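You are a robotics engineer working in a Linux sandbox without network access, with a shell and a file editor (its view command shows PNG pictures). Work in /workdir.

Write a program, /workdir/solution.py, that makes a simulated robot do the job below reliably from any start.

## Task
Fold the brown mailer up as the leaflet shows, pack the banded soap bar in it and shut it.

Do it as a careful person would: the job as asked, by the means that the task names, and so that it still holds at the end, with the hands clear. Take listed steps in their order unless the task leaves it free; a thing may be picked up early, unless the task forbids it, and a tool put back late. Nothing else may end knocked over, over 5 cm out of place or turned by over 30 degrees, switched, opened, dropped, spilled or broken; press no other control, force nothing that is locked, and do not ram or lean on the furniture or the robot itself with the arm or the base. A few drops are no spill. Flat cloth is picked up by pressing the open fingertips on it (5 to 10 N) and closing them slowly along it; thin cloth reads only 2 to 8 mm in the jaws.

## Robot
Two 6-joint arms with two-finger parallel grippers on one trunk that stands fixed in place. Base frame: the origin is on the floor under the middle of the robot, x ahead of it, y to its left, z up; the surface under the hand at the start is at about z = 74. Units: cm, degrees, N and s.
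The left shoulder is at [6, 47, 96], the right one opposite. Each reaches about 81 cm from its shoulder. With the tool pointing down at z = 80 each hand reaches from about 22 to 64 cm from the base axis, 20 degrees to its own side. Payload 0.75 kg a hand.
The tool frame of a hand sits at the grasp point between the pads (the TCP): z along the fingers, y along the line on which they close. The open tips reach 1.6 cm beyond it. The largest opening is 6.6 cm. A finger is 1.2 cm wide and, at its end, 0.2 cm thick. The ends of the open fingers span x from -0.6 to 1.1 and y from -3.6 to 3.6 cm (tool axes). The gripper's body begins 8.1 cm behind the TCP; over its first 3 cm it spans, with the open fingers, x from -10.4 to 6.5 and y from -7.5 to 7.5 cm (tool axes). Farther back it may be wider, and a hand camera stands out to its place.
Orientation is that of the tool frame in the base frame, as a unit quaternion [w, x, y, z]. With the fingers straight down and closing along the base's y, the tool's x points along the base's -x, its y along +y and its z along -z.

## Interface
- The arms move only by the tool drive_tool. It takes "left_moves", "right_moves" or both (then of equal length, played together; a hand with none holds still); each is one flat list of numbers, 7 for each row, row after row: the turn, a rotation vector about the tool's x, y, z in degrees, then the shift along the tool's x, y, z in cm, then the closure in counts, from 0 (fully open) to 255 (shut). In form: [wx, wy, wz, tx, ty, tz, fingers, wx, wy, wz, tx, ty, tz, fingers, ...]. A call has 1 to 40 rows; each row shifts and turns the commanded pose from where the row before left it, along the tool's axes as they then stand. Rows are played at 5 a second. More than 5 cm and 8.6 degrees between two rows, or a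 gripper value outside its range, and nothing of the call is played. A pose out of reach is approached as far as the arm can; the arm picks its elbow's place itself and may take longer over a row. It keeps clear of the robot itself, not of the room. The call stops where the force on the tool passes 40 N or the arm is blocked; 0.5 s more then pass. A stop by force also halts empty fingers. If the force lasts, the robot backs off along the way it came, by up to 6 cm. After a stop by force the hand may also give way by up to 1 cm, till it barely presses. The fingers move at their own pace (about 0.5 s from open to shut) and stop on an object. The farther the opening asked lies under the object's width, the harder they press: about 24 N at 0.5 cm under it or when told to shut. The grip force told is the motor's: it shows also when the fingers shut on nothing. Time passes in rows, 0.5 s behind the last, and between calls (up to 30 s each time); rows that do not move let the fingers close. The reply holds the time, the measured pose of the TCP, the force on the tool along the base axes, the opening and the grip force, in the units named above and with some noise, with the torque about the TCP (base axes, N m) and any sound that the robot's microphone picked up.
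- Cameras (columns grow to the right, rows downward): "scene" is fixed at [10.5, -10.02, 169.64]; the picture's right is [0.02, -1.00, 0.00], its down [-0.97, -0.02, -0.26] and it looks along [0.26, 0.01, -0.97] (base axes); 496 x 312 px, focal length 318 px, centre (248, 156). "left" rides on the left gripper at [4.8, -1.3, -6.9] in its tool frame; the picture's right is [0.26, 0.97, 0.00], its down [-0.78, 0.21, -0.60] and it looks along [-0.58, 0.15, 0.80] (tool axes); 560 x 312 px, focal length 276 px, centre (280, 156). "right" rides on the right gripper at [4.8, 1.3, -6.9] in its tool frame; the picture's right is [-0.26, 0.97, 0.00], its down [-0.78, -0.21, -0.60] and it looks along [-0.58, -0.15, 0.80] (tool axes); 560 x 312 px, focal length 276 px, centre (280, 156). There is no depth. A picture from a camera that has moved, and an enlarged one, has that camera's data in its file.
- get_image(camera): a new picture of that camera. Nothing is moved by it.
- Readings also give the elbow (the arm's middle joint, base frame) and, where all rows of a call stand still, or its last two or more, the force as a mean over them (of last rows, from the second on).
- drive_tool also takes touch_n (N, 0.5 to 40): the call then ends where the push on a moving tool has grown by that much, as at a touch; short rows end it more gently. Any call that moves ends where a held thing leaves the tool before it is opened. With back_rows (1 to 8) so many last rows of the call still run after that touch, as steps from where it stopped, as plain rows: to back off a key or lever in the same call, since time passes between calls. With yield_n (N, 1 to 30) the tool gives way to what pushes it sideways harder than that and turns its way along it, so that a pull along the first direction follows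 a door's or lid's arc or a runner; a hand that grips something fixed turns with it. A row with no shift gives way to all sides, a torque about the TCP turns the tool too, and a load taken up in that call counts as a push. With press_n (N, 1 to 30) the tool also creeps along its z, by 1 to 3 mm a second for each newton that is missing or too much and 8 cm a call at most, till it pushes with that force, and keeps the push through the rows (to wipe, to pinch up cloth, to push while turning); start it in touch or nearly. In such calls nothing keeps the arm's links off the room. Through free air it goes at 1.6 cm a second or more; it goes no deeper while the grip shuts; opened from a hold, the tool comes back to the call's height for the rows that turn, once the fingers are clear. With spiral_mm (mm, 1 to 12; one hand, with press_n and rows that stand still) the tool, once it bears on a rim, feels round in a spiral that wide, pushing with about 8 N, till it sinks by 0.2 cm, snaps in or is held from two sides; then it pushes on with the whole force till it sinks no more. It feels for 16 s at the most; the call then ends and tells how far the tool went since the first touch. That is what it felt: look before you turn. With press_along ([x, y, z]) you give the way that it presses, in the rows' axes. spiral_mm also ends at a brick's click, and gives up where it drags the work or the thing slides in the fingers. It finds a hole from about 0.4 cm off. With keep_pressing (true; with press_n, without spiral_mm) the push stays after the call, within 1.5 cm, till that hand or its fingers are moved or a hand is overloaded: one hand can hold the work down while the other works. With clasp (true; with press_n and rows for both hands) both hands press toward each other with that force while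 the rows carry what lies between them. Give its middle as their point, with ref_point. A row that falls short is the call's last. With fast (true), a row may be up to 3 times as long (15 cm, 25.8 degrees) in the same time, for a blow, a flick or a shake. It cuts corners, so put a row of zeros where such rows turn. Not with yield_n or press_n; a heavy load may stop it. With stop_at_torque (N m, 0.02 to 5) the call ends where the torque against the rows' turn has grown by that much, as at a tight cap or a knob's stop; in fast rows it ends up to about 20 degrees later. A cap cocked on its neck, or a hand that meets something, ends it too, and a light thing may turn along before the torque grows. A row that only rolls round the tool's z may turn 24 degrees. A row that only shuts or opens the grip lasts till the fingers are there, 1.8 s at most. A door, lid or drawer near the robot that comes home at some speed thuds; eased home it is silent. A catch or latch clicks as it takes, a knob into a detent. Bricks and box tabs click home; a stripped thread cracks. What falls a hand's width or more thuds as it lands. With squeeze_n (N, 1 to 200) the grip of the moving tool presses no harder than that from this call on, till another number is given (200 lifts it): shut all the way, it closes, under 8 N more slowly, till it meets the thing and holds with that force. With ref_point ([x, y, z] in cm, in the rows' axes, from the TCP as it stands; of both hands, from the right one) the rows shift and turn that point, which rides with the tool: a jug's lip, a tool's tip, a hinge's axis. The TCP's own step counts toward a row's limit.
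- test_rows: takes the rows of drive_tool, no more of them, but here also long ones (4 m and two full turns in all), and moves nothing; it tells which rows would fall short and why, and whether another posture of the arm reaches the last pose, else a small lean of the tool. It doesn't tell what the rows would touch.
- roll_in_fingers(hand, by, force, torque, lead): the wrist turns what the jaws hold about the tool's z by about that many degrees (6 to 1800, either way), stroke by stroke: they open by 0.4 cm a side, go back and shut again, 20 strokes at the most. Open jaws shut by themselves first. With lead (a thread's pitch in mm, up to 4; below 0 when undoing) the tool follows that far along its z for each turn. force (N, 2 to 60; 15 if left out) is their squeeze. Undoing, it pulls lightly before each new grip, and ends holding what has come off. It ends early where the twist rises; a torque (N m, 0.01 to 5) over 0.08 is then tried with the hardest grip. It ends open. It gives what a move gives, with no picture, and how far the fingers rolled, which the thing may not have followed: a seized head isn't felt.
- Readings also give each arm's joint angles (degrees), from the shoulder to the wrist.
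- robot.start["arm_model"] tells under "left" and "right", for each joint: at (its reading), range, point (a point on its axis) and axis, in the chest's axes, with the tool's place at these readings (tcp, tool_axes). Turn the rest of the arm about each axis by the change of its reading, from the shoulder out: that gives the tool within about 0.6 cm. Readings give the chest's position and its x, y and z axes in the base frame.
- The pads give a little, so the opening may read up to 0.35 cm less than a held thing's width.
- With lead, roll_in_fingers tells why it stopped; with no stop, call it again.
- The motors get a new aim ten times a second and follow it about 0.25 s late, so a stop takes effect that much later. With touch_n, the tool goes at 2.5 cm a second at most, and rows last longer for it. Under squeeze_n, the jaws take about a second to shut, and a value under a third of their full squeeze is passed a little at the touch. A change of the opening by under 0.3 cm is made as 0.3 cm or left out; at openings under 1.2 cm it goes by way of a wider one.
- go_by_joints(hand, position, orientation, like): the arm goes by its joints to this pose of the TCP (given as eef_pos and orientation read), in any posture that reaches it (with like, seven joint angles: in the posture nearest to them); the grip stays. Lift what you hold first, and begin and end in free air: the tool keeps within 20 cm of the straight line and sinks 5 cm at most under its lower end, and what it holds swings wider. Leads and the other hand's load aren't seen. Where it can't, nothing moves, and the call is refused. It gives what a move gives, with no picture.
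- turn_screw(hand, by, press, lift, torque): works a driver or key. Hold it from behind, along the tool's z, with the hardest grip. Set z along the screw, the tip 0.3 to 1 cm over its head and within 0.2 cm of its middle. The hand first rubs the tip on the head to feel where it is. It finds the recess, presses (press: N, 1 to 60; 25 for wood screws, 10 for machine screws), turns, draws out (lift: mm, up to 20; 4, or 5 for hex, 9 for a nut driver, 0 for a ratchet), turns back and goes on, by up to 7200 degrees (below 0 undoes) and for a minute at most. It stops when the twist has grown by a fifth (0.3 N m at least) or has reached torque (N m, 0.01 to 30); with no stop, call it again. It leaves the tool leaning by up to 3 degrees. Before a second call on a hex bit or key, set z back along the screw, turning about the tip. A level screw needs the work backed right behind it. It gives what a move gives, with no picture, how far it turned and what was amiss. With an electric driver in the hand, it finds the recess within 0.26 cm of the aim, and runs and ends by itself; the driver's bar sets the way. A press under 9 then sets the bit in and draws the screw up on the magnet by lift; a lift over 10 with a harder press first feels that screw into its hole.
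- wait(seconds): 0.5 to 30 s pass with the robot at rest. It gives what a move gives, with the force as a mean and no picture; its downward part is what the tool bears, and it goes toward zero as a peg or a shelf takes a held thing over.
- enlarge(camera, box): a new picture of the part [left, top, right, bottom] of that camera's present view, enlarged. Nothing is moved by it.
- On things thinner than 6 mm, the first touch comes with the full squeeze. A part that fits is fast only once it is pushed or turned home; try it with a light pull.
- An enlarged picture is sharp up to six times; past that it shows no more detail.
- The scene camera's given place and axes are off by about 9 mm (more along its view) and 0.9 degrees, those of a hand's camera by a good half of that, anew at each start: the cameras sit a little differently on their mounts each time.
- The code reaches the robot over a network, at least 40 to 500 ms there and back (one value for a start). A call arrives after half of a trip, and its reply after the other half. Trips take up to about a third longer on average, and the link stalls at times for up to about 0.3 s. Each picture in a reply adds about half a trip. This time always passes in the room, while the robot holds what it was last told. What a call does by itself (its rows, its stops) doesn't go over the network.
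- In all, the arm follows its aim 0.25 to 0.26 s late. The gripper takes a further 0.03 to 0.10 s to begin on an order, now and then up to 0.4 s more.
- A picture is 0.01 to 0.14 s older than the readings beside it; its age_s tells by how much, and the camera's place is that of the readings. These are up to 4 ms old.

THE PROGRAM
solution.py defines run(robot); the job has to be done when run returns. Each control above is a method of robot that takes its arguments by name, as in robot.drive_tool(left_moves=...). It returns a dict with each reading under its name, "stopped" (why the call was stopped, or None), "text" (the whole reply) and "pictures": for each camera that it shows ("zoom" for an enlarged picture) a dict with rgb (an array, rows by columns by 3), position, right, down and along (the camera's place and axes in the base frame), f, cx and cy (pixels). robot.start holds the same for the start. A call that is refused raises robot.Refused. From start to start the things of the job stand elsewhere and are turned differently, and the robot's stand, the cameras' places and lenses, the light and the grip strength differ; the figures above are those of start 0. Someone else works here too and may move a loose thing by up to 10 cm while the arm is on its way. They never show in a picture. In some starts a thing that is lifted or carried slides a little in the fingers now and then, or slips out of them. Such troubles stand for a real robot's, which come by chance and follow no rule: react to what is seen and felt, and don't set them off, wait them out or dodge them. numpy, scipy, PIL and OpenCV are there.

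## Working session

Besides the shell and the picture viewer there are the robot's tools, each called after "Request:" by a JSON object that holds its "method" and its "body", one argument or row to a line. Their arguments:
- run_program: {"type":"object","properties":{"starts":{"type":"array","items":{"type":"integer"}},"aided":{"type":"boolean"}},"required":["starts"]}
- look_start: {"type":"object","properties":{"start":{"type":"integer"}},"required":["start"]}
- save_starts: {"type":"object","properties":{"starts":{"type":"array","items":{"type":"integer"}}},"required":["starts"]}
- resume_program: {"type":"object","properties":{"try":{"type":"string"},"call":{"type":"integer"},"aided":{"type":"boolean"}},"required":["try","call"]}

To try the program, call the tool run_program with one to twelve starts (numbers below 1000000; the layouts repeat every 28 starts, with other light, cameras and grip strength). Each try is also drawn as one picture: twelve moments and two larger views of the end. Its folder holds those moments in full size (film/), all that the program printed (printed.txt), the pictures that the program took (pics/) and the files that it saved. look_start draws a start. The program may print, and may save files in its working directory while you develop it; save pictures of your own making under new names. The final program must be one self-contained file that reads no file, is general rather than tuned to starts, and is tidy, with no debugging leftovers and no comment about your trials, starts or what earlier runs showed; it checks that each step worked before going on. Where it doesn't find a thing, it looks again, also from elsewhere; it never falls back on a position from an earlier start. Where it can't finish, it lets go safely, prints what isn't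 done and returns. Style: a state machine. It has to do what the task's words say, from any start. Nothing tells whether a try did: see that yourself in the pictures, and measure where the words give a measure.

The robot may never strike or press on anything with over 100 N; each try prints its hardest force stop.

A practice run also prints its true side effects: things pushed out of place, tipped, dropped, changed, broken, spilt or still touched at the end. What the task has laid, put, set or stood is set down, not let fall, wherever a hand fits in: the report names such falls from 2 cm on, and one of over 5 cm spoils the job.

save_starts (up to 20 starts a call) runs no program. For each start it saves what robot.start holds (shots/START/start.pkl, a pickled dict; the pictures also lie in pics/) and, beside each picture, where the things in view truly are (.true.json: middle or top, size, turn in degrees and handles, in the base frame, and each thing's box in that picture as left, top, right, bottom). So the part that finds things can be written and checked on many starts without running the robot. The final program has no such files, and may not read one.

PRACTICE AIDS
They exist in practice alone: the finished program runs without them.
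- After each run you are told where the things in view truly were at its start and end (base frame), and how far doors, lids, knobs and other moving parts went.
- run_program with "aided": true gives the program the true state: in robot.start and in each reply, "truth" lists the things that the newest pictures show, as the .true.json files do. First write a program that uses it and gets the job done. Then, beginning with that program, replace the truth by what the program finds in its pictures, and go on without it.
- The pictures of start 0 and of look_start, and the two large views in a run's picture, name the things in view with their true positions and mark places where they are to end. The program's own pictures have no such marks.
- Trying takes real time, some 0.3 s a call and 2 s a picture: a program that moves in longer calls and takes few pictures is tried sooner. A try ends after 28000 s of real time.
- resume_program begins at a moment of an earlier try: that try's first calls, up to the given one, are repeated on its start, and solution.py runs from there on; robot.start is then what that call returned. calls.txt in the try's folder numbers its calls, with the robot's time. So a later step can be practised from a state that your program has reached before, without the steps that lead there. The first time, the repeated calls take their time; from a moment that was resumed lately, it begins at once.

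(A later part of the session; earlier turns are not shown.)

```bash
cd /workdir && sed -n 255,435p dev/task.py
```

```text
            hands.settle("right")
        seat = [aim(0, 0.5), aim(0, 0.5, 0, -7), aim(0, 0, 0, -7), aim(0, 0, 4, -7), aim(0, 0, 8, -7), aim(0, 0, 8, -16)]
        self.together("right", seat, step=0.4)
        self.together("right", [aim(0, 0, 8)] + [aim(a, 0, 8, 3) for a in np.linspace(2, top, 6)], step=0.6)
        self.note("pried", "right")  #DEV
        self.together("right", [aim(top, 0, 4), aim(top), aim(top, 1.5)])

    def sweep_front(self, begin):
        """Push the lifted front wall over, with a pad behind its edge, and let it spring back."""
        box, hands = self.box, self.hands
        (R, finger), overlap = self.pad(15, -1), 1.1

        def aim(angle, off=0.0, load=0.0):
            gap, axes = np.interp(angle, (30, 100), (5.0, 2.5)), box.frame("front", {"front": angle})[0]
            result = self.on("front", {"front": angle}, (-10.6 + (angle > 90) * overlap, -4.5, 0), R, closure(gap), at=finger_tip(finger, gap))
            result.point += box.way(-off, 0, 0) - (angle <= 90) * overlap * UP
            result.point[2] = max(result.point[2], TABLE + 0.35)
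            result.push = load * (5 * axes[:, 2] + np.interp(angle, (20, 50), (6.0, 1.5)) * axes[:, 0])
            return result
        clear = aim(begin, 1.5)
        if np.linalg.norm(hands["right"].where() - clear.point) > 8:
            hands.travel({"right": clear.but((overlap + 3) * UP)})
        hands.move({"right": [clear.but((overlap + 1) * UP), clear]}, step=1.5)
        self.together("right", [aim(begin), aim(begin + 1, 0, 1)] + [aim(a, 0, 1) for a in np.linspace(begin + 8, 143, 9)], step=1.5)
        self.robot.wait(seconds=3)
        self.note("swept", "right")  #DEV
        self.together("right", [aim(a) for a in np.linspace(138, 76, 5)] + [aim(76, 1.5), aim(76, 1.5).but((overlap + 2) * UP)], step=2.5)
        box.folds["front"] = 76

    def raise_front(self):
        R, begin = self.box.axes(lean(-20, -28), (-0.5, -0.87, 0)), self.box.folds["front"]
        if begin < 12:
            self.hold_floor("left", -0.3, -2.0, R)
            self.pry_front(20)
            self.pry_front(50)
            self.withdraw("left", back=2.0, up=1.0)
        self.hold_floor("left", 3.4, -1.0, R)
        self.sweep_front(max(begin, 22))
        self.withdraw(*HANDS)

    def hold_right_flap(self):
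        self.hold_floor("right", -2, -13.9, self.held("right", 35, 90, 0))

    def raise_back(self):
        """Tip the blank by its front wall, slip a finger under the lid and lift the back wall with it."""
        box, hands = self.box, self.hands

        def fork(angle, load=0.0):
            folds = {"back": min(angle, 140), "lid": min(angle / 3, 10) * load + max(angle - 140, 0)}
            R = rz(np.interp(angle, (27, 100), (10, -20))) @ self.held("left", 54, 90, 18)
            edge = np.interp(angle, (50, 90), (1, 0))
            return self.on("tuck", folds, (22.7, 5 + 2.3 * edge, 0), R, OPEN, at=finger_tip(1) + vec(0.7 * (1 - edge), 0, -2.5 * edge),
                           push=load * 1.6 * box.frame("lid", folds)[0][:, 2])
        flat, begin = box.folds["back"] < 10, max(box.folds["back"] - 4, 6.5)
        under = fork(begin)
        hands.travel({"left": under.but(box.way(0, 4.5, 5))})
        hands.move({"left": under.but(box.way(0, 4.5, 0))})
        hands.settle("left")
        if flat:
            lower = self.tip_up("right", self.pinch_front("right", 6.0), ((4.6, -20.4), (24.5, -7.0)), 10)
            hands.move({"left": under}, step=1.5)
            hands.move({"right": lower}, step=0.8, free=False)
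            self.let_go("right")
            self.hold_floor("right", -1.0, 1.0, box.axes(lean(5, 12), (0, -1, 0)))
            self.together("left", [fork(a, 1) for a in np.linspace(8, 62, 6)], step=1.5)
            self.together("left", [fork(a) for a in np.linspace(55, 26, 4)], step=2.5)
            self.withdraw("right", back=7)
            self.note("half", "left")  #DEV
        self.hold_right_flap()
        if not flat:
            hands.move({"left": under}, step=1.5)
        self.together("left", [fork(a, 1) for a in np.linspace(32 if flat else begin + 6, 80, 5)], step=1.5)
        self.together("left", [fork(a, 1) for a in np.linspace(90, 143, 6)], step=1.5)
        self.robot.wait(seconds=3)
        self.note("143", "left")  #DEV
        self.together("left", [fork(a) for a in np.linspace(135, 70, 6)], step=2.5)
        box.folds.update(back=77, lid=4)
        self.withdraw(*HANDS)

    def crease_back(self):
        """Lay the back wall over and press it down, so that it stays upright."""
        box, hands = self.box, self.hands
        self.hold_right_flap()
        R = self.held("left", 16, 110, 0)

        def aim(angle, x, force=0.0, bend=2.0):
            return self.poke("back" if x < 10.65 else "lid", {"back": angle, "lid": bend}, (x, 1.5), R, force)
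        behind = aim(min(box.folds["back"] - 14, 62), 21.5)
        hands.travel({"left": [behind.but(box.way(0, 14, 5)), behind.but(4 * UP)]})
        hands.move({"left": behind})
        over = [aim(a, 21.5, 1.5, 6) for a in np.linspace(80, 136, 6)]
        self.together("left", over + [aim(138, 17, 2, 6), aim(139, 13, 3, 4), aim(140, 9.5, 5)], step=1.5)
        press = aim(153, 9.5, 14)
        self.together("left", [press.but(push=press.push * (0.6, 0.6, 1.1))], step=0.5)
        self.robot.wait(seconds=10)
        self.note("pressed", "left")  #DEV
        way = [aim(140, 9.5), aim(136, 13), aim(132, 17), aim(128, 21.5)] + [aim(a, 21.5) for a in np.linspace(115, 75, 4)]
        self.together("left", way, step=2.5)
        hands.move({"left": way[-1].but(box.way(1, 0, 6))})
        box.folds.update({"back": 88, "left back ear": -20, "right back ear": -20})
        self.withdraw("right")

    # -- ears and side walls

    def fold_ear(self, name, panel):
        table = np.array(EAR_HANDS[panel], float)
        spot = (7.4 if "back" in panel else -7.4, 12.1 * SIDE[name])

        def aim(angle, force=0.0):
            R = self.held(name, *(np.interp(angle, table[:, 0], table[:, i]) for i in (1, 2, 3)))
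            return self.poke(panel, {panel: angle}, spot, R, force)
        begin = min(self.box.folds[panel], 0)
        self.approach({name: aim(begin - 19)}, near=0.0)
        self.together(name, [aim(a, 1.8) for a in np.linspace(begin, 142, 12)], step=0.8)
        self.robot.wait(seconds=3)
        self.note(panel, name)  #DEV
        self.together(name, [aim(a) for a in np.linspace(128, 60, 5)], step=1.5)
        self.box.folds[panel] = 82
        self.withdraw(name)

    def fold_ears(self, name):
        box, other = self.box, OTHER[name]
        x, y, *stance = EAR_HOLDS[other]
        self.hold_floor(other, x, y, self.held(other, *stance))
        back, front = f"{name} back ear", f"{name} front ear"
        if box.folds[back] < EAR_IN:
            self.fold_ear(name, back)
        if box.folds[front] < EAR_IN:
            self.hands.travel({name: Aim(box.point(-3, 20 * SIDE[name], 14), self.held(name, *EAR_HANDS[front][0][1:]))})
            self.fold_ear(name, front)
        self.withdraw(other)

    def right_back_wall(self, name):
        """Push the lid from behind till the back wall is upright."""
        box, hands, s = self.box, self.hands, SIDE[name]
        R = self.held(name, 45, 100, 0)

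        def aim(angle, force=0.0):
            return self.poke("lid", {"back": angle, "lid": 2}, (19.5, 5 * s), R, force)
        hands.travel({name: aim(60).but(box.way(0, 11 * s, 2))})
        hands.move({name: aim(60)})
        self.together(name, [aim(78, 1), aim(97, 1)], step=1.2)
        self.together(name, [aim(75)], step=1.2)
        hands.move({name: aim(72).but(box.way(0, 11 * s, 2))})
        box.folds["back"] = 88

    def raise_side(self, name, pinch):
        """Tip the mailer, slip a finger under the side flap and lift the outer wall."""
        box, hands, other, s = self.box, self.hands, OTHER[name], SIDE[name]

        def fork(angle, load=0.0):
            bend = min(angle / 4, 12) * load
            folds, R = side_folds(name, angle, bend, bend), self.held(name, np.interp(angle, (20, 90), (55, 42)), 95, 0)
            finger, edge = int(np.sign(R[:, 1] @ box.way(0, s, 0))), np.interp(angle, (25, 50), (1, 0))
            return self.on(f"{name} inner", folds, (-1, s * (18.4 + 2 * edge), 0), R, OPEN, at=finger_tip(finger) - 2.5 * edge * UP,
                           push=load * 1.8 * box.frame(f"{name} inner", folds)[0][:, 2])
        under = fork(25)
        hands.travel({name: under.but(box.way(0, 3.5 * s, 6))})
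        hands.move({name: under.but(box.way(0, 3.5 * s, 0))})
        hands.settle(name)
        pivot = 8.97 if box.folds[f"{other} outer"] > 45 else 20.4
        lower = self.tip_up(other, pinch, ((-4.6 * s, -pivot * s), (4.6 * s, -pivot * s)), np.degrees(5.6 / (20.4 + pivot)))
        hands.move({name: under}, step=1.5)
        hands.move({other: lower + [pinch.but(push=(0, 0, -20))]}, step=0.8, free=False)
        self.together(name, [fork(a, 1) for a in np.linspace(25, 93, 7)], step=1.2)
        self.robot.wait(seconds=2)
        self.note("raised", name)  #DEV
        self.together(name, [fork(a) for a in np.linspace(85, 42, 4)], step=2.5)
        box.folds.update(side_folds(name, 50, 5, 3))
        self.withdraw(name, back=4, up=0)

    def roll_side(self, name):
        """Push the inner wall over the ears with one finger, till the open jaws stand astride the whole wall."""
        box, hands, s = self.box, self.hands, SIDE[name]

        def aim(angle, curl, tilt, force=0.0):
            R = box.axes(lean(8, -s * tilt), (1, 0, 0))
            finger = -int(np.sign(R[:, 1] @ box.way(0, s, 0)))
            return self.poke(f"{name} inner", side_folds(name, angle, curl / 2, curl / 2), (-1.1, 19.2 * s), R, force, FULL_GAP, finger)
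        behind = aim(48, 0, 20).but(box.way(0, 4.0 * s, 0))
        hands.travel({name: behind.but(box.way(0, 2 * s, 6))})
```

```bash
cd /workdir && cat dev/box.py dev/see.py
```

```text
# ---------------------------------------------------------------- the mailer

CARD = 0.3


def _panels():
    """name: (parent, a point on its crease, the way out across the crease, outline) on the flat blank."""
    def across(*half):
        return [*half, *[(x, -y) for x, y in half[::-1]]]

    def along(*half):
        return [*half, *[(-x, y) for x, y in half[::-1]]]

    panels = {
        "base": (None, (-5.15, 0), (1, 0), across((-5.15, 8.82), (5.14, 8.82))),
        "front": ("base", (-5.15, 0), (-1, 0), across((-9.9, 0.4), (-10.6, 1.0), (-10.6, 8.55), (-5.15, 8.55))),
        "back": ("base", (5.14, 0), (1, 0), across((5.14, 8.55), (10.65, 8.55))),
        "lid": ("back", (10.65, 0), (1, 0), across((10.65, 7.8), (20.61, 7.8))),
        "tuck": ("lid", (20.61, 0), (1, 0), across((20.61, 7.3), (23.6, 7.3), (24.5, 7.05), (25.2, 6.4), (25.45, 5.5))),
    }
    ear = [(5.5, 8.5), (5.5, 12.95), (5.85, 13.3), (8.85, 13.3), (10.3, 10.7), (10.45, 8.5)]
    wing = [(10.8, 7.72), (10.9, 8.2), (11.4, 9.3), (12.3, 10.35), (13.6, 11.4), (15.25, 12.38), (18.35, 12.38), (20.05, 7.72)]
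    for side, s in SIDE.items():
        for name, parent, crease, outline in (
                ("front ear", "front", 8.5, [(-x, y) for x, y in ear]),
                ("back ear", "back", 8.5, ear),
                ("wing", "lid", 7.72, wing),
                ("outer", "base", 8.82, along((-5.25, 8.82), (-5.25, 14.34))),
                ("top", f"{side} outer", 14.34, along((-4.92, 14.34), (-4.92, 15.01))),
                ("inner", f"{side} top", 15.01, along((-4.89, 15.01), (-4.6, 20.38), (-0.95, 20.38), (-0.9, 20.68)))):
            panels[f"{side} {name}"] = (parent, (0, s * crease), (0, s), [(x, s * y) for x, y in outline])
    return panels


def _rims(spacing=0.5):
    """Points along the panels' edges: which panel, where on the blank, and the way out there."""
    rims = []
    for index, (*_, outline) in enumerate(PANELS.values()):
        corners = np.array([(x, y, 0.0) for x, y in outline])
        sense = np.sign(cross(corners, np.roll(corners, -1, 0))[:, 2].sum())
        for a, b in zip(corners, np.roll(corners, -1, 0)):
            length = np.linalg.norm(b - a)
            if length > 1.0:
                way = unit(b - a)
                rims += [(index, a + way * t, sense * cross(way, UP)) for t in np.linspace(0.3, length - 0.3, int(length / spacing))]
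    return [np.array(column) for column in zip(*rims)]


PANELS = _panels()
RIM_PANEL, RIM_SPOT, RIM_OUT = _rims()
LOCKED = (90.0, 81.0, 99.0)     # outer wall, top and inner wall of a side whose tab is in its slot


def side_folds(side, outer, top, inner):
    return {f"{side} outer": outer, f"{side} top": top, f"{side} inner": inner}


class Mailer:
    """Where the mailer's base lies, and how far each crease is folded."""

    def __init__(self, x, y, yaw, folds=None):
        self.centre, self.yaw = vec(x, y, TABLE), yaw
        self.folds = {**dict.fromkeys(PANELS, 0.0), **(folds or {})}

    @property
    def place(self):
        return vec(*self.centre[:2], self.yaw)

    def locked(self, panel):
        """Whether this is a part of a side wall whose tab is in its slot."""
        side, _, part = panel.partition(" ")
        return side in HANDS and part != "wing" and side_folds(side, *LOCKED).items() <= self.folds.items()

    def frame(self, panel="base", folds=None):
        """Rotation and shift that take points of the flat blank to where that panel has them."""
        parent, crease, out, _ = PANELS[panel]
        R, t = self.frame(parent, folds) if parent else (rz(self.yaw), self.centre)
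        angle = (folds or {}).get(panel, self.folds[panel])
        fold, pivot = turn((out[1] * angle, -out[0] * angle, 0)), vec(*crease, CARD / 2)
        return R @ fold, t + R @ (pivot - fold @ pivot)

    def point(self, x, y, z, panel="base", folds=None):
        R, t = self.frame(panel, folds)
        return t + R @ vec(x, y, z)

    def way(self, x, y, z):
        return rz(self.yaw) @ vec(x, y, z)

    def axes(self, z, x):
        return tool_axes(self.way(*z), self.way(*x))

    def points(self, panels, spots):
        """Where spots of the blank are now, given the numbers of their panels."""
        R, t = map(np.array, zip(*map(self.frame, PANELS)))
        return np.einsum("nij,nj->ni", R[panels], spots) + t[panels]

    def faces(self):
        """Corners of both faces of every panel."""
        for panel, (*_, outline) in PANELS.items():
            R, t = self.frame(panel)
            for z in (0.0, CARD):
                yield np.array([(x, y, z) for x, y in outline]) @ R.T + t


# ---------------------------------------------------------------- seeing

def camera_pose(picture):
    """Place and axes (right, down, along) of a camera as its picture gives them."""
    axes = np.column_stack([picture[key] for key in ("right", "down", "along")])
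    return vec(*picture["position"]), Rotation.from_matrix(axes).as_matrix()


def nudged(pose, change):
    """A pose shifted along (cm) and turned about (degrees) its own axes."""
    p, R = pose
    return p + R @ change[:3], R @ turn(change[3:])


def chained(first, second):
    return first[0] + first[1] @ second[0], first[1] @ second[1]


def between(first, second):
    """The second pose in the frame of the first."""
    return first[1].T @ (second[0] - first[0]), first[1].T @ second[1]


class View:
    """A picture, the pose that it was taken from, and what its colours say."""

    def __init__(self, picture, pose):
        self.pose, self.f, self.middle = pose, picture["f"], vec(picture["cx"], picture["cy"])
        rgb = cv2.GaussianBlur(picture["rgb"].astype(np.float32), (0, 0), 0.8)
        unclipped = rgb[rgb.max(2) < 250]
        white = np.median(unclipped[unclipped[:, 2] >= np.percentile(unclipped[:, 2], 85)], axis=0)
        red, green, blue = np.moveaxis(rgb / white + 0.02, 2, 0)
        warmth, tint, light = np.log(red / blue), np.log(green / np.sqrt(red * blue)), (red + green + blue) / 3
        self.brown = red - blue
        self.card = ((warmth > 0.25) & (np.abs(tint) < 0.2)).astype(np.float32)
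        self.bare = ((self.card == 0) & (light > 0.4)).astype(np.float32)
        self.green = (np.log(green / red) > 0.14) & (tint > 0.07) & (light > 0.2)
        rows, columns = np.indices(light.shape) + 0.5
        x, y, _ = np.moveaxis(self.ground(np.dstack([columns, rows])), 2, 0)
        self.evidence = (self.card * ((x > 12) & (x < 64) & (y > -36) & (y < 23)) - self.bare).astype(np.float32)

    def project(self, points, pose=None):
        p, R = pose or self.pose
        q = (points - p) @ R
        return self.middle + self.f * q[..., :2] / np.maximum(q[..., 2:], 1.0)

    def ground(self, pixels, height=TABLE):
        """Where the rays through these pixels meet a level plane."""
        p, R = self.pose
        rays = (pixels - self.middle) / self.f @ R[:, :2].T + R[:, 2]
        return p + rays * (height - p[2]) / np.minimum(rays[..., 2:], -1e-3)

    @staticmethod
    def sample(image, pixels):
        return ndimage.map_coordinates(image, [pixels[..., 1] - 0.5, pixels[..., 0] - 0.5], order=1)

    def mask(self, box):
        """The pixels that the mailer covers."""
        mask = np.zeros(self.card.shape, np.uint8)
        for corners in box.faces():
            cv2.fillPoly(mask, [np.clip((self.project(corners) - 0.5) * 16, -1e5, 1e5).astype(np.int32)], 1, shift=4)
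        return mask

    def contour(self, box):
        """Points on the mailer's outline in this view: their panels, spots, pixels and outward normals."""
        low, high, ahead, out = (self.project(box.points(RIM_PANEL, RIM_SPOT + step))
                                 for step in (0, CARD * UP, 0.1 * cross(UP, RIM_OUT), 0.1 * RIM_OUT))
        normals = (ahead - low)[:, ::-1] * (1, -1)
        normals *= (np.sign((normals * (out - low)).sum(1)) / (np.linalg.norm(normals, axis=1) + 1e-9))[:, None]
        upper = (((high - low) * normals).sum(1) > 0)[:, None]
        pixels, mask = np.where(upper, high, low), self.mask(box).astype(np.float32)
        keep = ((pixels > 4) & (pixels < vec(*mask.shape[::-1]) - 4)).all(1) & (np.linalg.norm(ahead - low, axis=1) > 0.1)
        for step in (2.0, 4.0):
            keep &= self.sample(mask, pixels + step * normals) < 0.3
        return RIM_PANEL[keep], (RIM_SPOT + upper * CARD * UP)[keep], pixels[keep], normals[keep]

    def edges(self, pixels, normals, reach):
        """How far along each normal, within `reach` pixels, card gives way to bare ground (nan: nowhere)."""
        steps = np.arange(-2 * int(reach) - 6, 2 * int(reach) + 7) / 2
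        line = pixels[:, None] + normals[:, None] * steps[:, None]
        brown, card, bare = (self.sample(image, line) for image in (self.brown, self.card, self.bare))
        fall = np.maximum(brown[:, 4:-8] - brown[:, 8:-4], 0)
        steps = steps[6:-6]
        merit = fall * card[:, :-12] * bare[:, 12:] * (1 - 0.4 * np.abs(steps) / reach)
        best = merit.argmax(1)
        weights = np.maximum(fall - 0.5 * fall[np.arange(len(best)), best, None], 0) * (np.abs(steps - steps[best, None]) < 1.2)
        return np.where(merit.max(1) > 0.03, weights @ steps / (weights.sum(1) + 1e-9), np.nan)

    def scale(self, box):
        """Pixels to the cm at the mailer."""
        return self.f / np.linalg.norm(box.centre - self.pose[0])


def search(box, views, reach, swing, step=1.0):
    """The mailer moved, by up to `reach` cm and `swing` degrees, to where its outline suits the views best."""
    offsets = np.arange(-reach, reach + 1e-6, step)
    shifts = np.array([(x, y, 0) for x in offsets for y in offsets])
    yaws = np.arange(-swing, swing + 1e-6, 4 * step)
    scores = np.zeros((len(yaws), len(shifts)))
    for view in views:
        panels, spots, pixels, normals = (column[::3] for column in view.contour(box))
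        points = box.points(panels, spots)
        depths = (points - view.pose[0]) @ view.pose[1][:, 2]
        outward = normals @ view.pose[1][:, :2].T * (depths / view.f * view.scale(box) * 0.7 * step)[:, None]
        for i, yaw in enumerate(yaws):
            for sign in (1, -1):
                moved = (points - sign * outward - box.centre) @ rz(yaw).T + box.centre
                scores[i] += sign * view.sample(view.evidence, view.project(moved + shifts[:, None])).sum(1)
    i, k = np.unravel_index(scores.argmax(), scores.shape)
    return Mailer(*(box.place + (*shifts[k, :2], yaws[i])), box.folds)


def align(views, build, leeway, reaches=(1.2, 0.9, 0.6, 0.4, 0.3, 0.3)):
    """Fit the mailer's outline to the views.

    `build` makes a mailer and the views' poses from numbers that stray from zero by about `leeway`.
    Gives the best numbers, and how many points of the outline were met of how many that were in sight."""
    leeway, x = np.asarray(leeway, float), np.zeros(len(leeway))
    for reach in reaches:
        box, poses = build(x)
        matches, seen = [], 0
        for view, pose in zip(views, poses):
            view.pose = pose
            panels, spots, pixels, normals = view.contour(box)
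            offsets = view.edges(pixels, normals, max(reach * view.scale(box), 2))
            found = np.isfinite(offsets)
            seen += (found | (view.sample(np.abs(view.evidence), pixels + 3 * normals) > 0.5)).sum()
            matches.append((panels[found], spots[found], (pixels + normals * offsets[:, None])[found], normals[found] / view.scale(box)))

        def misses(numbers):
            trial, trial_poses = build(numbers)
            return np.concatenate([((view.project(trial.points(panels, spots), pose) - pixels) * normals).sum(1)
                                   for view, pose, (panels, spots, pixels, normals) in zip(views, trial_poses, matches)])
        miss = misses(x)
        slopes = np.column_stack([(misses(x + step) - miss) * 100 for step in np.diag(leeway / 100)])
        change = np.zeros(len(x))
        for _ in range(4):
            weights = 1 / ((0.25 * reach + 0.1) ** 2 * (1 + ((miss + slopes @ change) / (0.25 * reach)) ** 2))
            change = -np.linalg.solve(slopes.T * weights @ slopes + np.eye(len(x)), slopes.T * weights @ miss + x / leeway)
        x = x + change * leeway
    for view, pose in zip(views, build(x)[1]):
        view.pose = pose
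    return x, int((np.abs(miss + slopes @ change) < 0.15).sum()), int(seen)


def locate_camera(view, box):
    """Correct a view's pose by the flat blank; tells whether the blank was seen well enough for that."""
    seeming = search(box, [view], 6, 12)
    back = rz(box.yaw - seeming.yaw)
    guess = box.centre + back @ (view.pose[0] - seeming.centre), back @ view.pose[1]
    _, met, seen = align([view], lambda x: (box, [nudged(guess, x)]), [1.5] * 3 + [3] * 3, (1.5, 1.2, 0.9, 0.6, 0.4, 0.3, 0.2, 0.2))
    return met > max(50, 0.7 * seen)


def follow(box, views, panels=()):
    """The mailer's place and the folds of these panels as the views have them, and the share of its outline that fits."""
    poses, count = [view.pose for view in views], 3 + len(panels)

    def build(x):
        folds = {**box.folds, **{panel: box.folds[panel] + change for panel, change in zip(panels, x[3:])}}
        return Mailer(*(box.place + x[:3]), folds), [nudged(pose, vec(0, 0, 0, *x[count + 3 * i:][:3])) for i, pose in enumerate(poses)]
    x, met, seen = align(views, build, [2, 2, 5] + [8] * len(panels) + [0.15] * 3 * len(views))
    for view, pose in zip(views, poses):
        view.pose = pose
    return build(x)[0], met / max(seen, 60)


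def likeliest(box, views, choices):
    """Of these sets of folds, the one with which the mailer covers the most card and the least bare ground."""
    def merit(folds):
        trial = Mailer(*box.place, {**box.folds, **folds})
        covered = sum(view.evidence[view.mask(trial) > 0].sum() / view.scale(box) ** 2 for view in views)
        return covered - 0.02 * sum(abs(angle - box.folds[panel]) for panel, angle in folds.items())
    return max(choices, key=merit)


def possible_folds(part):
    """The ways in which a panel, or a whole side wall, may stand."""
    if part in HANDS:
        loose = [(outer, curl / 2, curl / 2) for outer in range(0, 75, 10) for curl in range(0, 130, 30)]
        return [side_folds(part, *angles) for angles in [*loose, LOCKED]]
    low, high = {"lid": (-65, 95), "tuck": (0, 130)}.get(part, (-25, 115) if " " in part else (0, 110))
    return [{part: float(angle)} for angle in range(low, high + 1, 5)]


def track(box, views, parts=(), reach=12, swing=24):
    """Find the mailer again, these parts newly folded; gives it and the share of its outline that fits."""
    for step in (1.0, 0.5):
        box = search(box, views, reach, swing, step)
        for part in parts:
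            box.folds.update(likeliest(box, views, possible_folds(part)))
        free = [panel for panel, angle in box.folds.items() if abs(angle) > 2 and not box.locked(panel)]
        box, fit = follow(box, views, free)
        reach, swing = 1.0, 2.0
    return box, fit


SOAP = vec(10.5, 5.1, 3.0)
Soap = namedtuple("Soap", "centre yaw width height miss")


def find_soap(views):
    """Fit the soap bar, lying on any of its faces, to the green in the views; None if there is none."""
    blobs = []
    for view in views:
        count, labels, stats, _ = cv2.connectedComponentsWithStats(cv2.morphologyEx(view.green.astype(np.uint8), cv2.MORPH_OPEN, np.ones((2, 2))))
        rows, columns = np.nonzero((labels > 0) & (stats[labels, cv2.CC_STAT_AREA] > 12))
        pixels = np.column_stack([columns, rows]) + 0.5
        spots = view.ground(pixels, TABLE + 2.5)
        near = (np.abs(spots[:, :2] - (38, -12)) < (26, 36)).all(1)
        if near.sum() > 40:
            near &= np.linalg.norm(spots - np.median(spots[near], axis=0), axis=1) < 11
            blobs.append((view, pixels[near], spots[near]))
    if not blobs:
        return None
    ways = np.array([(cos(a), sin(a)) for a in range(0, 360, 15)]).T
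    cube = np.array([(x, y, z) for x in (-0.5, 0.5) for y in (-0.5, 0.5) for z in (0, 1)])
    spots = max((spots for *_, spots in blobs), key=len)
    (x, y), (first, second), heading = cv2.minAreaRect(spots[:, :2].astype(np.float32))

    def misses(place, size):
        corners = cube * size @ rz(place[2]).T + (*place[:2], TABLE)
        beyond = [((view.project(corners) @ ways).max(0) - (pixels @ ways).max(0) - 1) * np.linalg.norm(corners[0] - view.pose[0]) / view.f
                  for view, pixels, _ in blobs]
        return np.concatenate(beyond) - 0.2
    fits = [(least_squares(misses, (x, y, heading + 90 * (second > first)), args=(size,), loss="soft_l1", f_scale=0.15), size)
            for size in (SOAP, SOAP[[0, 2, 1]], SOAP[[1, 2, 0]])]
    fit, size = min(fits, key=lambda pair: pair[0].cost * pair[1][2])
    return Soap(vec(*fit.x[:2], TABLE), (fit.x[2] + 90) % 180 - 90, *size[1:], np.median(np.abs(fit.fun)))


def soap_inside(box, views):
    """Whether the soap bar is seen lying in the tray."""
    spots = np.concatenate([view.ground(np.argwhere(view.green)[:, ::-1] + 0.5, TABLE + CARD + SOAP[2]) for view in views])
    spots = np.abs((spots - box.centre) @ rz(box.yaw))
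    near, within = (spots[:, :2] < (16, 20)).all(1).sum(), (spots[:, :2] < (5.0, 8.0)).all(1).sum()
    return within > max(80, 0.9 * near)


# How the hands are held to look at the mailer: (lean, bearing, roll)
WATCH = (10, 70, 70)
STANCES = ((15, 55, 0), (25, 55, -60), (50, 90, -150), (50, 120, -30), (35, 90, 0), (50, 120, 0), (35, 90, 30),
           (25, 90, 150), (35, 20, -150), (35, 0, 150), (25, 0, 120))
# How far an arm may be off its readings: joints (degrees), base (cm), camera mount (cm, degrees)
ARM_LEEWAY = vec(0.7, 0.4, 0.6, 2.5, 2.5, 1.5, 0.8, 0.3, 0.15, 0.5, 0.5, 0.5, 0.6, 0.6, 0.6)


class Eyes:
    """The three cameras, and where they truly are."""

    def __init__(self, robot, hands):
        self.robot, self.hands = robot, hands
        pictures = robot.start["pictures"]
        self.given = {name: between(hands[name].pose(), camera_pose(pictures[name])) for name in HANDS}
        self.mounts = dict(self.given)
        self.scene = View(pictures["scene"], camera_pose(pictures["scene"]))

    def hand_view(self, name):
        arm, picture = self.hands[name], self.robot.get_image(camera=name)["pictures"][name]
        arm.q = arm.solve(*chained(camera_pose(picture), between(self.given[name], (np.zeros(3), np.eye(3)))), arm.q)
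        return View(picture, chained(arm.pose(), self.mounts[name]))

    def scene_view(self, middle, radius):
        """The scene camera's view, enlarged to what lies within `radius` of a point."""
        size = vec(*self.scene.card.shape[::-1])
        half = np.minimum(size / size[1] * radius * self.scene.f / np.linalg.norm(middle - self.scene.pose[0]), size / 2)
        centre = np.clip(self.scene.project(middle), half, size - half)
        reply = self.robot.enlarge(camera="scene", box=[int(round(v)) for v in (*(centre - half), *(centre + half))])
        return View(reply["pictures"]["zoom"], self.scene.pose)

    def views(self, box):
        return [*map(self.hand_view, HANDS), self.scene_view(box.point(3, 0, 4), 24)]

    def stance(self, name, stance, target, distance):
        """Aim of an open hand whose camera has the target a little above its fingertips."""
        R, (offset, axes) = slanted(name, *stance), self.given[name]
        return Aim(target - R @ (distance * axes @ unit((0, -0.2, 1)) + offset), R, OPEN, at=(0, 0, 0))

    def sightings(self, name, box):
        """Joint readings and true camera poses of a hand that looks at the flat blank from all round."""
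        found = []
        for stance in STANCES:
            self.hands.travel({name: self.stance(name, stance, np.clip(box.point(3, 0, 0), (30, -9, 0), (42, 4, TABLE)), 24)})
            view = self.hand_view(name)
            if locate_camera(view, box):
                found.append((self.hands[name].q, view.pose))
        return found

    def calibrate(self, box, sightings):
        """Fit both arms and the blank's place to the sightings; gives the blank and the typical miss (cm)."""
        def unpack(x):
            return Mailer(*(box.place + 3 * x[:3])), dict(zip(HANDS, x[3:].reshape(2, -1) * ARM_LEEWAY))

        def misses(x):
            blank, arms = unpack(x)
            rows = []
            for name, errors in arms.items():
                for q, pose in sightings[name]:
                    p, R = self.hands[name].chain(q + errors[:6])[:2]
                    p, R = chained((p + errors[6:9], R), nudged(self.given[name], errors[9:]))
                    true_p, true_R = chained((blank.centre, rz(blank.yaw)), between((box.centre, rz(box.yaw)), pose))
                    rows.append([*(p - true_p + 18 * (R - true_R)[:, 2]), *(0.3 * rotvec(R @ true_R.T))])
            return np.array(rows)
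        x = least_squares(lambda x: np.append(misses(x) / 0.1, x), np.zeros(33), loss="soft_l1", f_scale=2.0).x
        blank, arms = unpack(x)
        for name, errors in arms.items():
            self.hands[name].correct(errors[:6], errors[6:9])
            self.mounts[name] = nudged(self.given[name], errors[9:])
        return blank, np.sqrt(np.mean(misses(x)[:, :3] ** 2))
```

```bash
cd /workdir && cat dev/dbg.py mk.py mock.py last.sh dev/lk.py dev/coll.py dev/head.txt; grep -n "def wings\|def fold_wings\|def crimp\|def twist\|def flaps\|def fold_flaps" dev/task_v1.py
```

```text
# ---------------------------------------------------------------- development aids
import pickle, time, base64, zlib, traceback
from PIL import Image
np.set_printoptions(precision=2,suppress=True,linewidth=200,legacy='1.25')
NAMES={'front wall':'front','back wall':'back','lid':'lid','tuck flap':'tuck'}
for _s in HANDS: NAMES.update({f'{_s} outer wall':f'{_s} outer',f'{_s} wall top':f'{_s} top',f'{_s} inner wall':f'{_s} inner',f'{_s} lid wing':f'{_s} wing',f'{_s} front ear':f'{_s} front ear',f'{_s} back ear':f'{_s} back ear'})
def short(k): return k if ' ' not in k else k[0].upper()+''.join(w[0] for w in k.split()[1:])
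OUT=open('out.txt','w')
_take0=Hands.take
def _take(h,reply):
    _take0(h,reply); x={k:v for k,v in reply.items() if (not k.startswith(('left','right','chest','text','truth','pictures','clock','stops so')) and v) or 'reach' in k}
    if x: print('   !!',reply['clock'],str(x)[:230],file=OUT,flush=True)
Hands.take=_take
def fl(f):
    lock={s:abs(f.get(f'{s} outer',90)-90)<3 and 76<f.get(f'{s} top',81)<90 and abs(f.get(f'{s} inner',99)-97)<8 for s in HANDS}
    return ' '.join(f'{short(k)}={v:.0f}' for k,v in sorted(f.items()) if abs(v)>2.5 and not(k.split()[0] in HANDS and 'wing' not in k and lock[k.split()[0]] and f.get(k.split()[0]+' top',0)>70))
_init=View.__init__
def _keep(v,pic,pose): _init(v,pic,pose); v.raw=(pic,pose)
View.__init__=_keep
class Spy:
    def __init__(s,robot): s.r=robot; s.start=robot.start; s.Refused=robot.Refused; s.truth=[]
    def __getattr__(s,k):
        def call(**a):
            r=getattr(s.r,k)(**a); s.truth+=r.get('truth',[]); return r
        return call
class Dev(Job):
    """the job with the truth logged beside it"""
    def __init__(s,robot,state=None):
        robot=Spy(robot); s.n=0; s.things={}; s.frame0=None
        if state:
            s.robot=robot; d=pickle.loads(zlib.decompress(base64.b64decode(state)))
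            s.hands=Hands.__new__(Hands); s.hands.robot=robot; s.hands.arms={}; s.hands.clicks=0
            for h,v in d['arms'].items():
                a=Arm.__new__(Arm); a.__dict__.update(v); a.aim=Aim(**v['aim']); s.hands.arms[h]=a
            s.box=Mailer(0,0,0); s.box.__dict__.update(d['box']); s.__dict__.update(d['job']); s.views=[]
            e=s.eyes=Eyes.__new__(Eyes); e.__dict__.update(d['eyes'][0]); e.robot=robot; e.hands=s.hands; e.scene=View.__new__(View); e.scene.__dict__.update(d['eyes'][1]); e.scene.card=np.zeros((312,496))
            return
        Job.__init__(s,robot); robot.truth+=robot.start.get('truth',[])
    def say(s,*a): print(*a,file=OUT,flush=True)
    def save(s,tag):
        arms={h:{**a.__dict__,'aim':{k:getattr(a.aim,k) for k in('point','R','grip','at','push')}} for h,a in s.hands.arms.items()}
        job={k:v for k,v in s.__dict__.items() if k not in('robot','hands','box','eyes','views')}
        eyes=({k:v for k,v in s.eyes.__dict__.items() if k not in('robot','hands','scene')},{k:getattr(s.eyes.scene,k) for k in('pose','f','middle')})
        s.hands.take(s.robot.wait(seconds=0.5))
        if s.box: open(f'state_{tag}.txt','w').write(f"{s.hands.reply['clock']} "+base64.b64encode(zlib.compress(pickle.dumps(dict(eyes=eyes,arms=arms,box=s.box.__dict__,job=job)))).decode())
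    def mine(s,xy,yaw):
        true,est=s.frame0; d=est[2]-true[2]; return vec(*(est[:2]+rz(d)[:2,:2]@(vec(*xy[:2])-true[:2])),yaw+d)
    def fresh(s,last=48):
        T={t['name']:t for t in s.robot.truth[-last:]}; s.things.update({t['name']:t for t in s.robot.truth}); s.robot.truth=[]
        folds={NAMES[k[13:]]:t['now'] for k,t in T.items() if k[13:] in NAMES}; m=T.get('brown mailer'); pl=None
        if m and s.frame0: pl=s.mine(m['centre'],m['yaw']+90); pl[2]=(pl[2]+90)%180-90
        return pl,folds,m and m['tilt']
    def anchor(s):
        s.fresh(); t=s.things.get('brown mailer')
        if t: true=vec(*t['centre'][:2],(t['yaw']+180)%180-90); s.frame0=(true,s.box.place); s.say('   frame off',s.box.place-true)
    def soap(s):
        s.fresh(); t=s.things.get('banded soap bar')
        return t and s.frame0 and (s.mine(t['centre'],t['yaw']),t['centre'][2],t['tilt'])
    def seen(s,box,fit,parts):
        s.n+=1; pl,folds,tilt=s.fresh()
        pickle.dump(dict(views=[v.raw for v in s.views],expected=(s.box.place,dict(s.box.folds)),parts=parts,seen=(box.place,box.folds),true=(pl,folds)),open(f'look_{s.n:03d}.pkl','wb'))
        err={k:v-folds[k] for k,v in box.folds.items() if k in folds and abs(v-folds[k])>5}
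        s.say(f'[{s.n}] look {s.hands.reply["clock"]:.0f}s',box.place.round(1),f'fit {fit:.2f}',fl(box.folds),'| off',None if pl is None else (box.place-pl).round(1),f'TILT {tilt}' if tilt else '',' '.join(f'{short(k)}{v:+.0f}' for k,v in err.items()))
    def note(s,tag,*names,force=False):
        if not s.box: return
        txt=' '.join(f'{n[0]} miss {s.hands[n].miss().round(1)} F {np.round(s.hands[n].force).astype(int)} gap {s.hands[n].gap}' for n in names)
        if QUIET and not force: return s.say('  .',tag,txt)
        s.n+=1; v=s.eyes.scene_view(s.box.point(3,0,4),15); Image.fromarray(v.raw[0]['rgb']).save(f'v_{s.n:03d}_{tag}.png'); pl,folds,tilt=s.fresh(16)
        s.say(f'  .{s.n}',tag,txt,'|',None if pl is None else (pl-s.box.place).round(1),f'TILT {tilt}' if tilt else '',fl(folds))
def run(robot):
    job,index,tries=Dev(robot,STATE),FIRST,0
    if STATE and index in(9,): job.look('lid')
    try:
        while index<=LAST and tries<TRIES:
            job.say('==',index,STATES[index].task,f'(try {tries})' if tries else '')
            index,tries=(index+1,0) if attempt(job,STATES[index]) else (index,tries+1)
            job.save(f'{index}'+'abcd'[:tries])
    except (Lost,Trouble,robot.Refused) as trouble:
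        job.say('END',repr(trouble),traceback.format_exc()[-600:])
    job.say('RESULT',index,f'{job.hands.reply["clock"]:.0f}s')
#!/usr/bin/env python3
"""mk.py final | mk.py [RUN:STATE [LAST]]  -> solution.py   (Q=1: no pictures at notes)"""
import sys,os,glob,py_compile,re
os.chdir('/workdir'); state=None; first=0; last=13
src=''.join(open(f'dev/{f}.py').read() for f in('core','box','see','task'))
if sys.argv[1:]==['final']:
    src=open('dev/head.txt').read()+''.join(l for l in src.splitlines(True) if '#DEV' not in l)
else:
    if len(sys.argv)>1 and ':' in sys.argv[1]:
        r,st=sys.argv[1].split(':'); d=glob.glob(f'runs/{r}*')[0]; clock,state=open(f'{d}/state_{st}.txt').read().split(); first=int(re.match(r'\d+',st)[0])
        c=min((abs(float(l.split()[1])-float(clock)),int(l.split()[0])) for l in open(f'{d}/calls.txt') if l.split()[3]=='wait')
        print('resume',d,'call',c)
    if len(sys.argv)>2: last=int(sys.argv[2])
    src+=open('dev/dbg.py').read()+f'FIRST,LAST={first},{last}\nSTATE={state!r}\nQUIET={bool(os.environ.get("Q"))}\n'
open('solution.py','w').write(src); py_compile.compile('solution.py')
#!/usr/bin/env python3
"""mock.py stages [first stage to report] [dx dy dyaw]: reach and clearances without the simulator"""
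import sys,pickle,inspect
exec(''.join(open(f'/workdir/dev/{f}.py').read() for f in('core','box','see','task','coll')))
np.set_printoptions(precision=0,suppress=True,linewidth=200)
which=eval(sys.argv[1]); off=vec(*([float(v) for v in sys.argv[2:5]] or [0,0,0]))
STRICT=bool(__import__('os').environ.get('STRICT'))
class Rob:
    wait=lambda s,**k:None
    start=pickle.load(open('/workdir/shots/5/start.pkl','rb'))
SO=Soap(vec(*eval(__import__('os').environ.get('SOAP','46,-27')),74),eval(__import__('os').environ.get('SYAW','14')),5.1,3,0); find_soap=lambda v:SO; soap_inside=lambda *a:False; Eyes.hand_view=lambda *a:None
frames=[]; loud=[False]; touched=[]
class Mock(Job):
    def look(s,*a,**k): s.park()
    def confirm(s): pass
    def check_soap(s,soap): pass
    def shut_on_card(s,name,aim): s.hands.move({name:aim},free=False)
    def sight_soap(s):
        s.hands.travel({'right':s.eyes.stance('right',(8,45,0),SO.centre+2*UP,27)}); return SO
    def snap(s,*a,**k): s.note(a[0] if a else "")
    def say(s,*a): pass
    def note(s,tag,*a,**k):
        if loud[0]:
            im=draw_state(s.hands,s.box,{h:s.hands[h].q for h in HANDS},{h:s.hands[h].gap for h in HANDS}); cv2.putText(im,tag,(5,15),0,.5,(0,0,0)); frames.append(im)
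    def on(s,panel,folds,*a,**k):
        r=Job.on(s,panel,folds,*a,**k); r.folds=folds; touched.clear(); touched.append(panel); return r
job=Mock(Rob()); H=job.hands; job.box=Mailer(*eval(__import__('os').environ.get('BOX','32.4,-4.2,5')))
move0=Hands.move
def follow_(rows,last,free,dwell,**o):
    worst={}; q5=[]; n=len(next(iter(rows.values())))
    for i in range(n):
        for h,tr in rows.items(): a=H[h]; a.q=a.goal=tr[i][0]; a.gap=FULL_GAP*(1-tr[i][3]/255); q5.append(a.q)
        if loud[0] and (i%2==0 or i==n-1) and (not tagged[0] or i==n-1):
            for k,v in clearances(H,job.box,{h:H[h].q for h in HANDS},{h:H[h].gap for h in HANDS},list(rows),getattr(job,'extra',{})).items(): worst[k]=min(worst.get(k,9),v)
    for h in rows: H[h].aim=last[h]
    H.clicks+=1
    acc[0]+=n; acc[1]+=q5
    for k,v in worst.items(): acc[2][k]=min(acc[2].get(k,9),v)
H._follow=follow_; H.reply={'text':''}; tagged=[False]; acc=[0,[],{}]
def report(names):
    q=np.array(acc[1]); bad={k:v for k,v in acc[2].items() if not('finger' in k and (k.split('/')[1] in touched or v==0 or v<1e-3) and '/r.' not in k and not STRICT) and v<(0.25 if 'finger' in k and '/r.' not in k else 1.2)}
    warn=' '.join(f'q{j+1}={q[:,j].min():.0f}..{q[:,j].max():.0f}' for j,(lo,hi) in {1:(-50,64),2:(38,160),3:(-160,160),4:(14,120),5:(-165,165)}.items() if q[:,j].min()<lo or q[:,j].max()>hi)
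    if loud[0] and (bad or warn):
        st=[f for f in inspect.stack()[2:] if f.function not in('<module>',)]
        print(' ','<'.join(f'{f.function}:{f.lineno-L0}' for f in st[:2]),''.join(n[0] for n in names),warn,' '.join(f'{k}={v:.1f}' for k,v in sorted(bad.items(),key=lambda t:t[1])[:7]))
    acc[1]=[]; acc[2]={}
L0=sum(open(f'/workdir/dev/{f}.py').read().count('\n') for f in('core','box','see'))
def move(ways,**o):
    ways={h:[w] if isinstance(w,Aim) else list(w) for h,w in ways.items()}; keep=dict(job.box.folds)
    for i in range(max(map(len,ways.values()))):
        leg={h:w[min(i,len(w)-1)] for h,w in ways.items()}; tagged[0]=False
        for a in leg.values():
            if getattr(a,'folds',None): job.box.folds.update(a.folds); tagged[0]=True
        move0(H,leg,**o)
    tagged[0]=False; report(ways)
def travel(ways): Hands.travel(H,ways); report(ways)
H.move=move; H.travel=travel
job.extra={'soap':_box((25,52),(-38,-20.5),(74,77))}
job.park()
for i,st in enumerate(STATES[1:],1):
    loud[0]=i in which
    if i>max(which): break
    if loud[0]: print(i,st.task)
    try:
        if i==1: job.bring_to(st.place)
        pl=TURNED if st.place is None else st.place
        job.box=Mailer(*(pl+off*loud[0]),job.box.folds); keep=dict(job.box.folds)
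        st.act(job)
        job.box.folds.update({k:v for k,v in {1:{},2:dict(front=76),3:dict(lid=4),4:dict(front=68,back=80),5:dict(front=68,back=83),6:dict(lid=4),7:dict(lid=4),8:dict(lid=-43)}.get(i,{}).items()})
        job.park()
    except Trouble as e:
        import traceback; print('TROUBLE',i,e,[f'{f.name}:{f.lineno-L0}' for f in traceback.extract_tb(e.__traceback__) if f.lineno>L0]); break
print('rows',acc[0])
#!/bin/bash
cd /workdir; r=$(ls -d runs/* | tail -1); cat $r/out.txt; rm -f /tmp/s.png; python3 sheet.py /tmp/s.png ${1:-3} ${2:-0.9} $r/v_*.png 2>/dev/null
import pickle,time,sys,glob
exec(''.join(open(f'/workdir/dev/{f}.py').read() for f in('core','box','see')))
np.set_printoptions(precision=2,suppress=True,linewidth=200)
def draw(view,pic,box,txt='',all=False):
    im=pic['rgb'].copy(); im[view.evidence==0]//=4; im[view.evidence==0]*=3
    _,_,px,n=view.contour(box)
    if all:
        for c in box.faces(): cv2.polylines(im,[((view.project(c)-.5)*16).astype(np.int32)],True,(0,255,255),1,cv2.LINE_AA,4)
    for u in px: cv2.circle(im,(int(u[0]),int(u[1])),1,(255,0,0),-1)
    cv2.putText(im,txt,(5,20),0,0.6,(255,255,0),2); return im
def load(f):
    d=pickle.load(open(f,'rb')); d['V']=[View(*v) for v in d['views']]; return d
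def show(rows,scale=1.0): cv2.imwrite('/tmp/s.png',cv2.resize(np.vstack([np.hstack(r) for r in rows])[:,:,::-1],None,fx=scale,fy=scale,interpolation=cv2.INTER_AREA))
def fl(f): return ' '.join(f'{k if " " not in k else "".join(w[0] for w in k.split())}={v:.0f}' for k,v in f.items() if abs(v)>1.5)

# ---- clearance checks (development)
from scipy.spatial import ConvexHull
import itertools
def _box(x,y,z): return np.array(list(itertools.product(x,y,z)),float)
def hand_parts(name,gap):
    g=gap/2; P={}
    for s in (1,-1):
        P[f'finger{s:+d}']=np.vstack([_box((-.15,1.05),(s*g,s*(g+.2)),(1.6,)),_box((-3.7,2.5),(s*(g+.4),s*(g+2.9)),(-5.3,)),_box((-3,1.5),(s*(g+.4),s*(g+2.6)),(-7.8,))])
    P['rail']=_box((-3,2.5),(-7.5,7.5),(-7.8,-10.6)); P['motor']=_box((-4.4,3.2),(-3.5,3.5),(-9,-21))
    P['dummy']=_box((-11,-4),(-2.4,2.4),(-8.3,-13.3)); c=-1.3*SIDE[name]; P['cam']=_box((2.5,6.5),(c-1.4,c+1.4),(-6.5,-9.7))
    return P
from scipy.optimize import nnls
def hull_dist(A,B):
    D=(A[:,None]-B[None]).reshape(-1,3); lam,_=nnls(np.vstack([D.T,np.full(len(D),1e3)]),np.array([0,0,0,1e3]))
    return float(np.linalg.norm(lam@D/lam.sum()))
def arm_world(arm,q,gap):
    p,R=arm.pose(q); W={k:v@R.T+p for k,v in hand_parts(arm.name,gap).items()}
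    _,_,ax,pt=arm.chain(q+arm.offsets); wr=p-20*R[:,2]; el=pt[2]+arm.shift
    u=unit(wr-el); a=ax[2]; b=cross(u,a); W['forearm']=np.array([c+i*2.8*a+j*2.8*b for c in (el,wr+2*u) for i in(1,-1) for j in (1,-1)])
    return W
ROOM={'beam':_box((-10,17),(-70,70),(76,83.3)),'table':_box((19,80),(-80,23),(70,74)),'leaflet':np.array([(x,y,z) for y in(-20,18) for x,z in((62,74),(72,99),(82,74))],float),
      'wood':_box((18,62),(24,80),(70,75.1)),'guests':_box((25.5,46),(-40,-34.3),(74,79.4))}
def box_world(m):
    return {k:np.array([m.point(x,y,z,k) for x,y in PANELS[k][3] for z in (0,CARD)]) for k in PANELS}
def clearances(H,m,qs,gaps,moving,extra={}):
    W={h:arm_world(H[h],qs[h],gaps[h]) for h in HANDS}; B=box_world(m) if m else {}; out={}
    def test(key,A,C):
        if (A.min(0)-C.max(0)).max()>2.5 or (C.min(0)-A.max(0)).max()>2.5: return
        out[key]=min(out.get(key,9),hull_dist(A,C))
    for h in moving:
        for k,A in W[h].items():
            for n,C in {**ROOM,**extra}.items():
                if n=='table':
                    if not k.startswith('finger'): out[f'{h[0]}.{k}/table']=A[:,2].min()-TABLE
                else: test(f'{h[0]}.{k}/{n}',A,C)
            for n,C in B.items():
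                if C[:,2].max()>TABLE+0.5: test(f'{h[0]}.{k}/{n}',A,C)
    for k,A in W['left'].items():
        for n,C in W['right'].items(): test(f'l.{k}/r.{n}',A,C)
    return out
def draw_state(H,m,qs,gaps,extra={},size=420):
    objs=[(v,(150,150,150)) for k,v in ROOM.items() if k!='table']+[(v,(60,200,60)) for v in extra.values()]+[(v,(60,120,190)) for v in box_world(m).values()]
    for h,c in (('left',(200,60,40)),('right',(40,40,200))): objs+=[(v,c) for v in arm_world(H[h],qs[h],gaps[h]).values()]
    ims=[]; c0=m.centre+[3,0,10]; sc=size/64
    for u,v in (((0,-1,0),(-1,0,0)),((0,-1,0),(0,0,-1)),((1,0,0),(0,0,-1))):
        im=np.full((size,size,3),255,np.uint8); Mx=np.array([u,v],float).T
        if v[2]: cv2.line(im,(0,int(size/2+10*sc)),(size,int(size/2+10*sc)),(0,0,0),1)
        for A,c in objs: cv2.polylines(im,[cv2.convexHull(((A-c0)@Mx*sc+size/2).astype(np.int32))],True,c,1,cv2.LINE_AA)
        ims.append(im if not v[2] else im[int(size*.2):int(size*.7)])
    return np.hstack([ims[0],np.vstack(ims[1:])[:size]])
"""Fold a mailer up from its flat blank, pack the soap bar in it and shut it.

The hands' cameras first look at the flat blank from all round, which tells where the blank lies and how far the arms
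are off their readings. A state machine then goes through the leaflet's steps; after each it fits a model of the
mailer to three pictures, and goes on only when the step is seen done. Units: cm, degrees, N.
"""
481:    def twist(self, name, panel, peak):
491:    def crimp(self, name):
```

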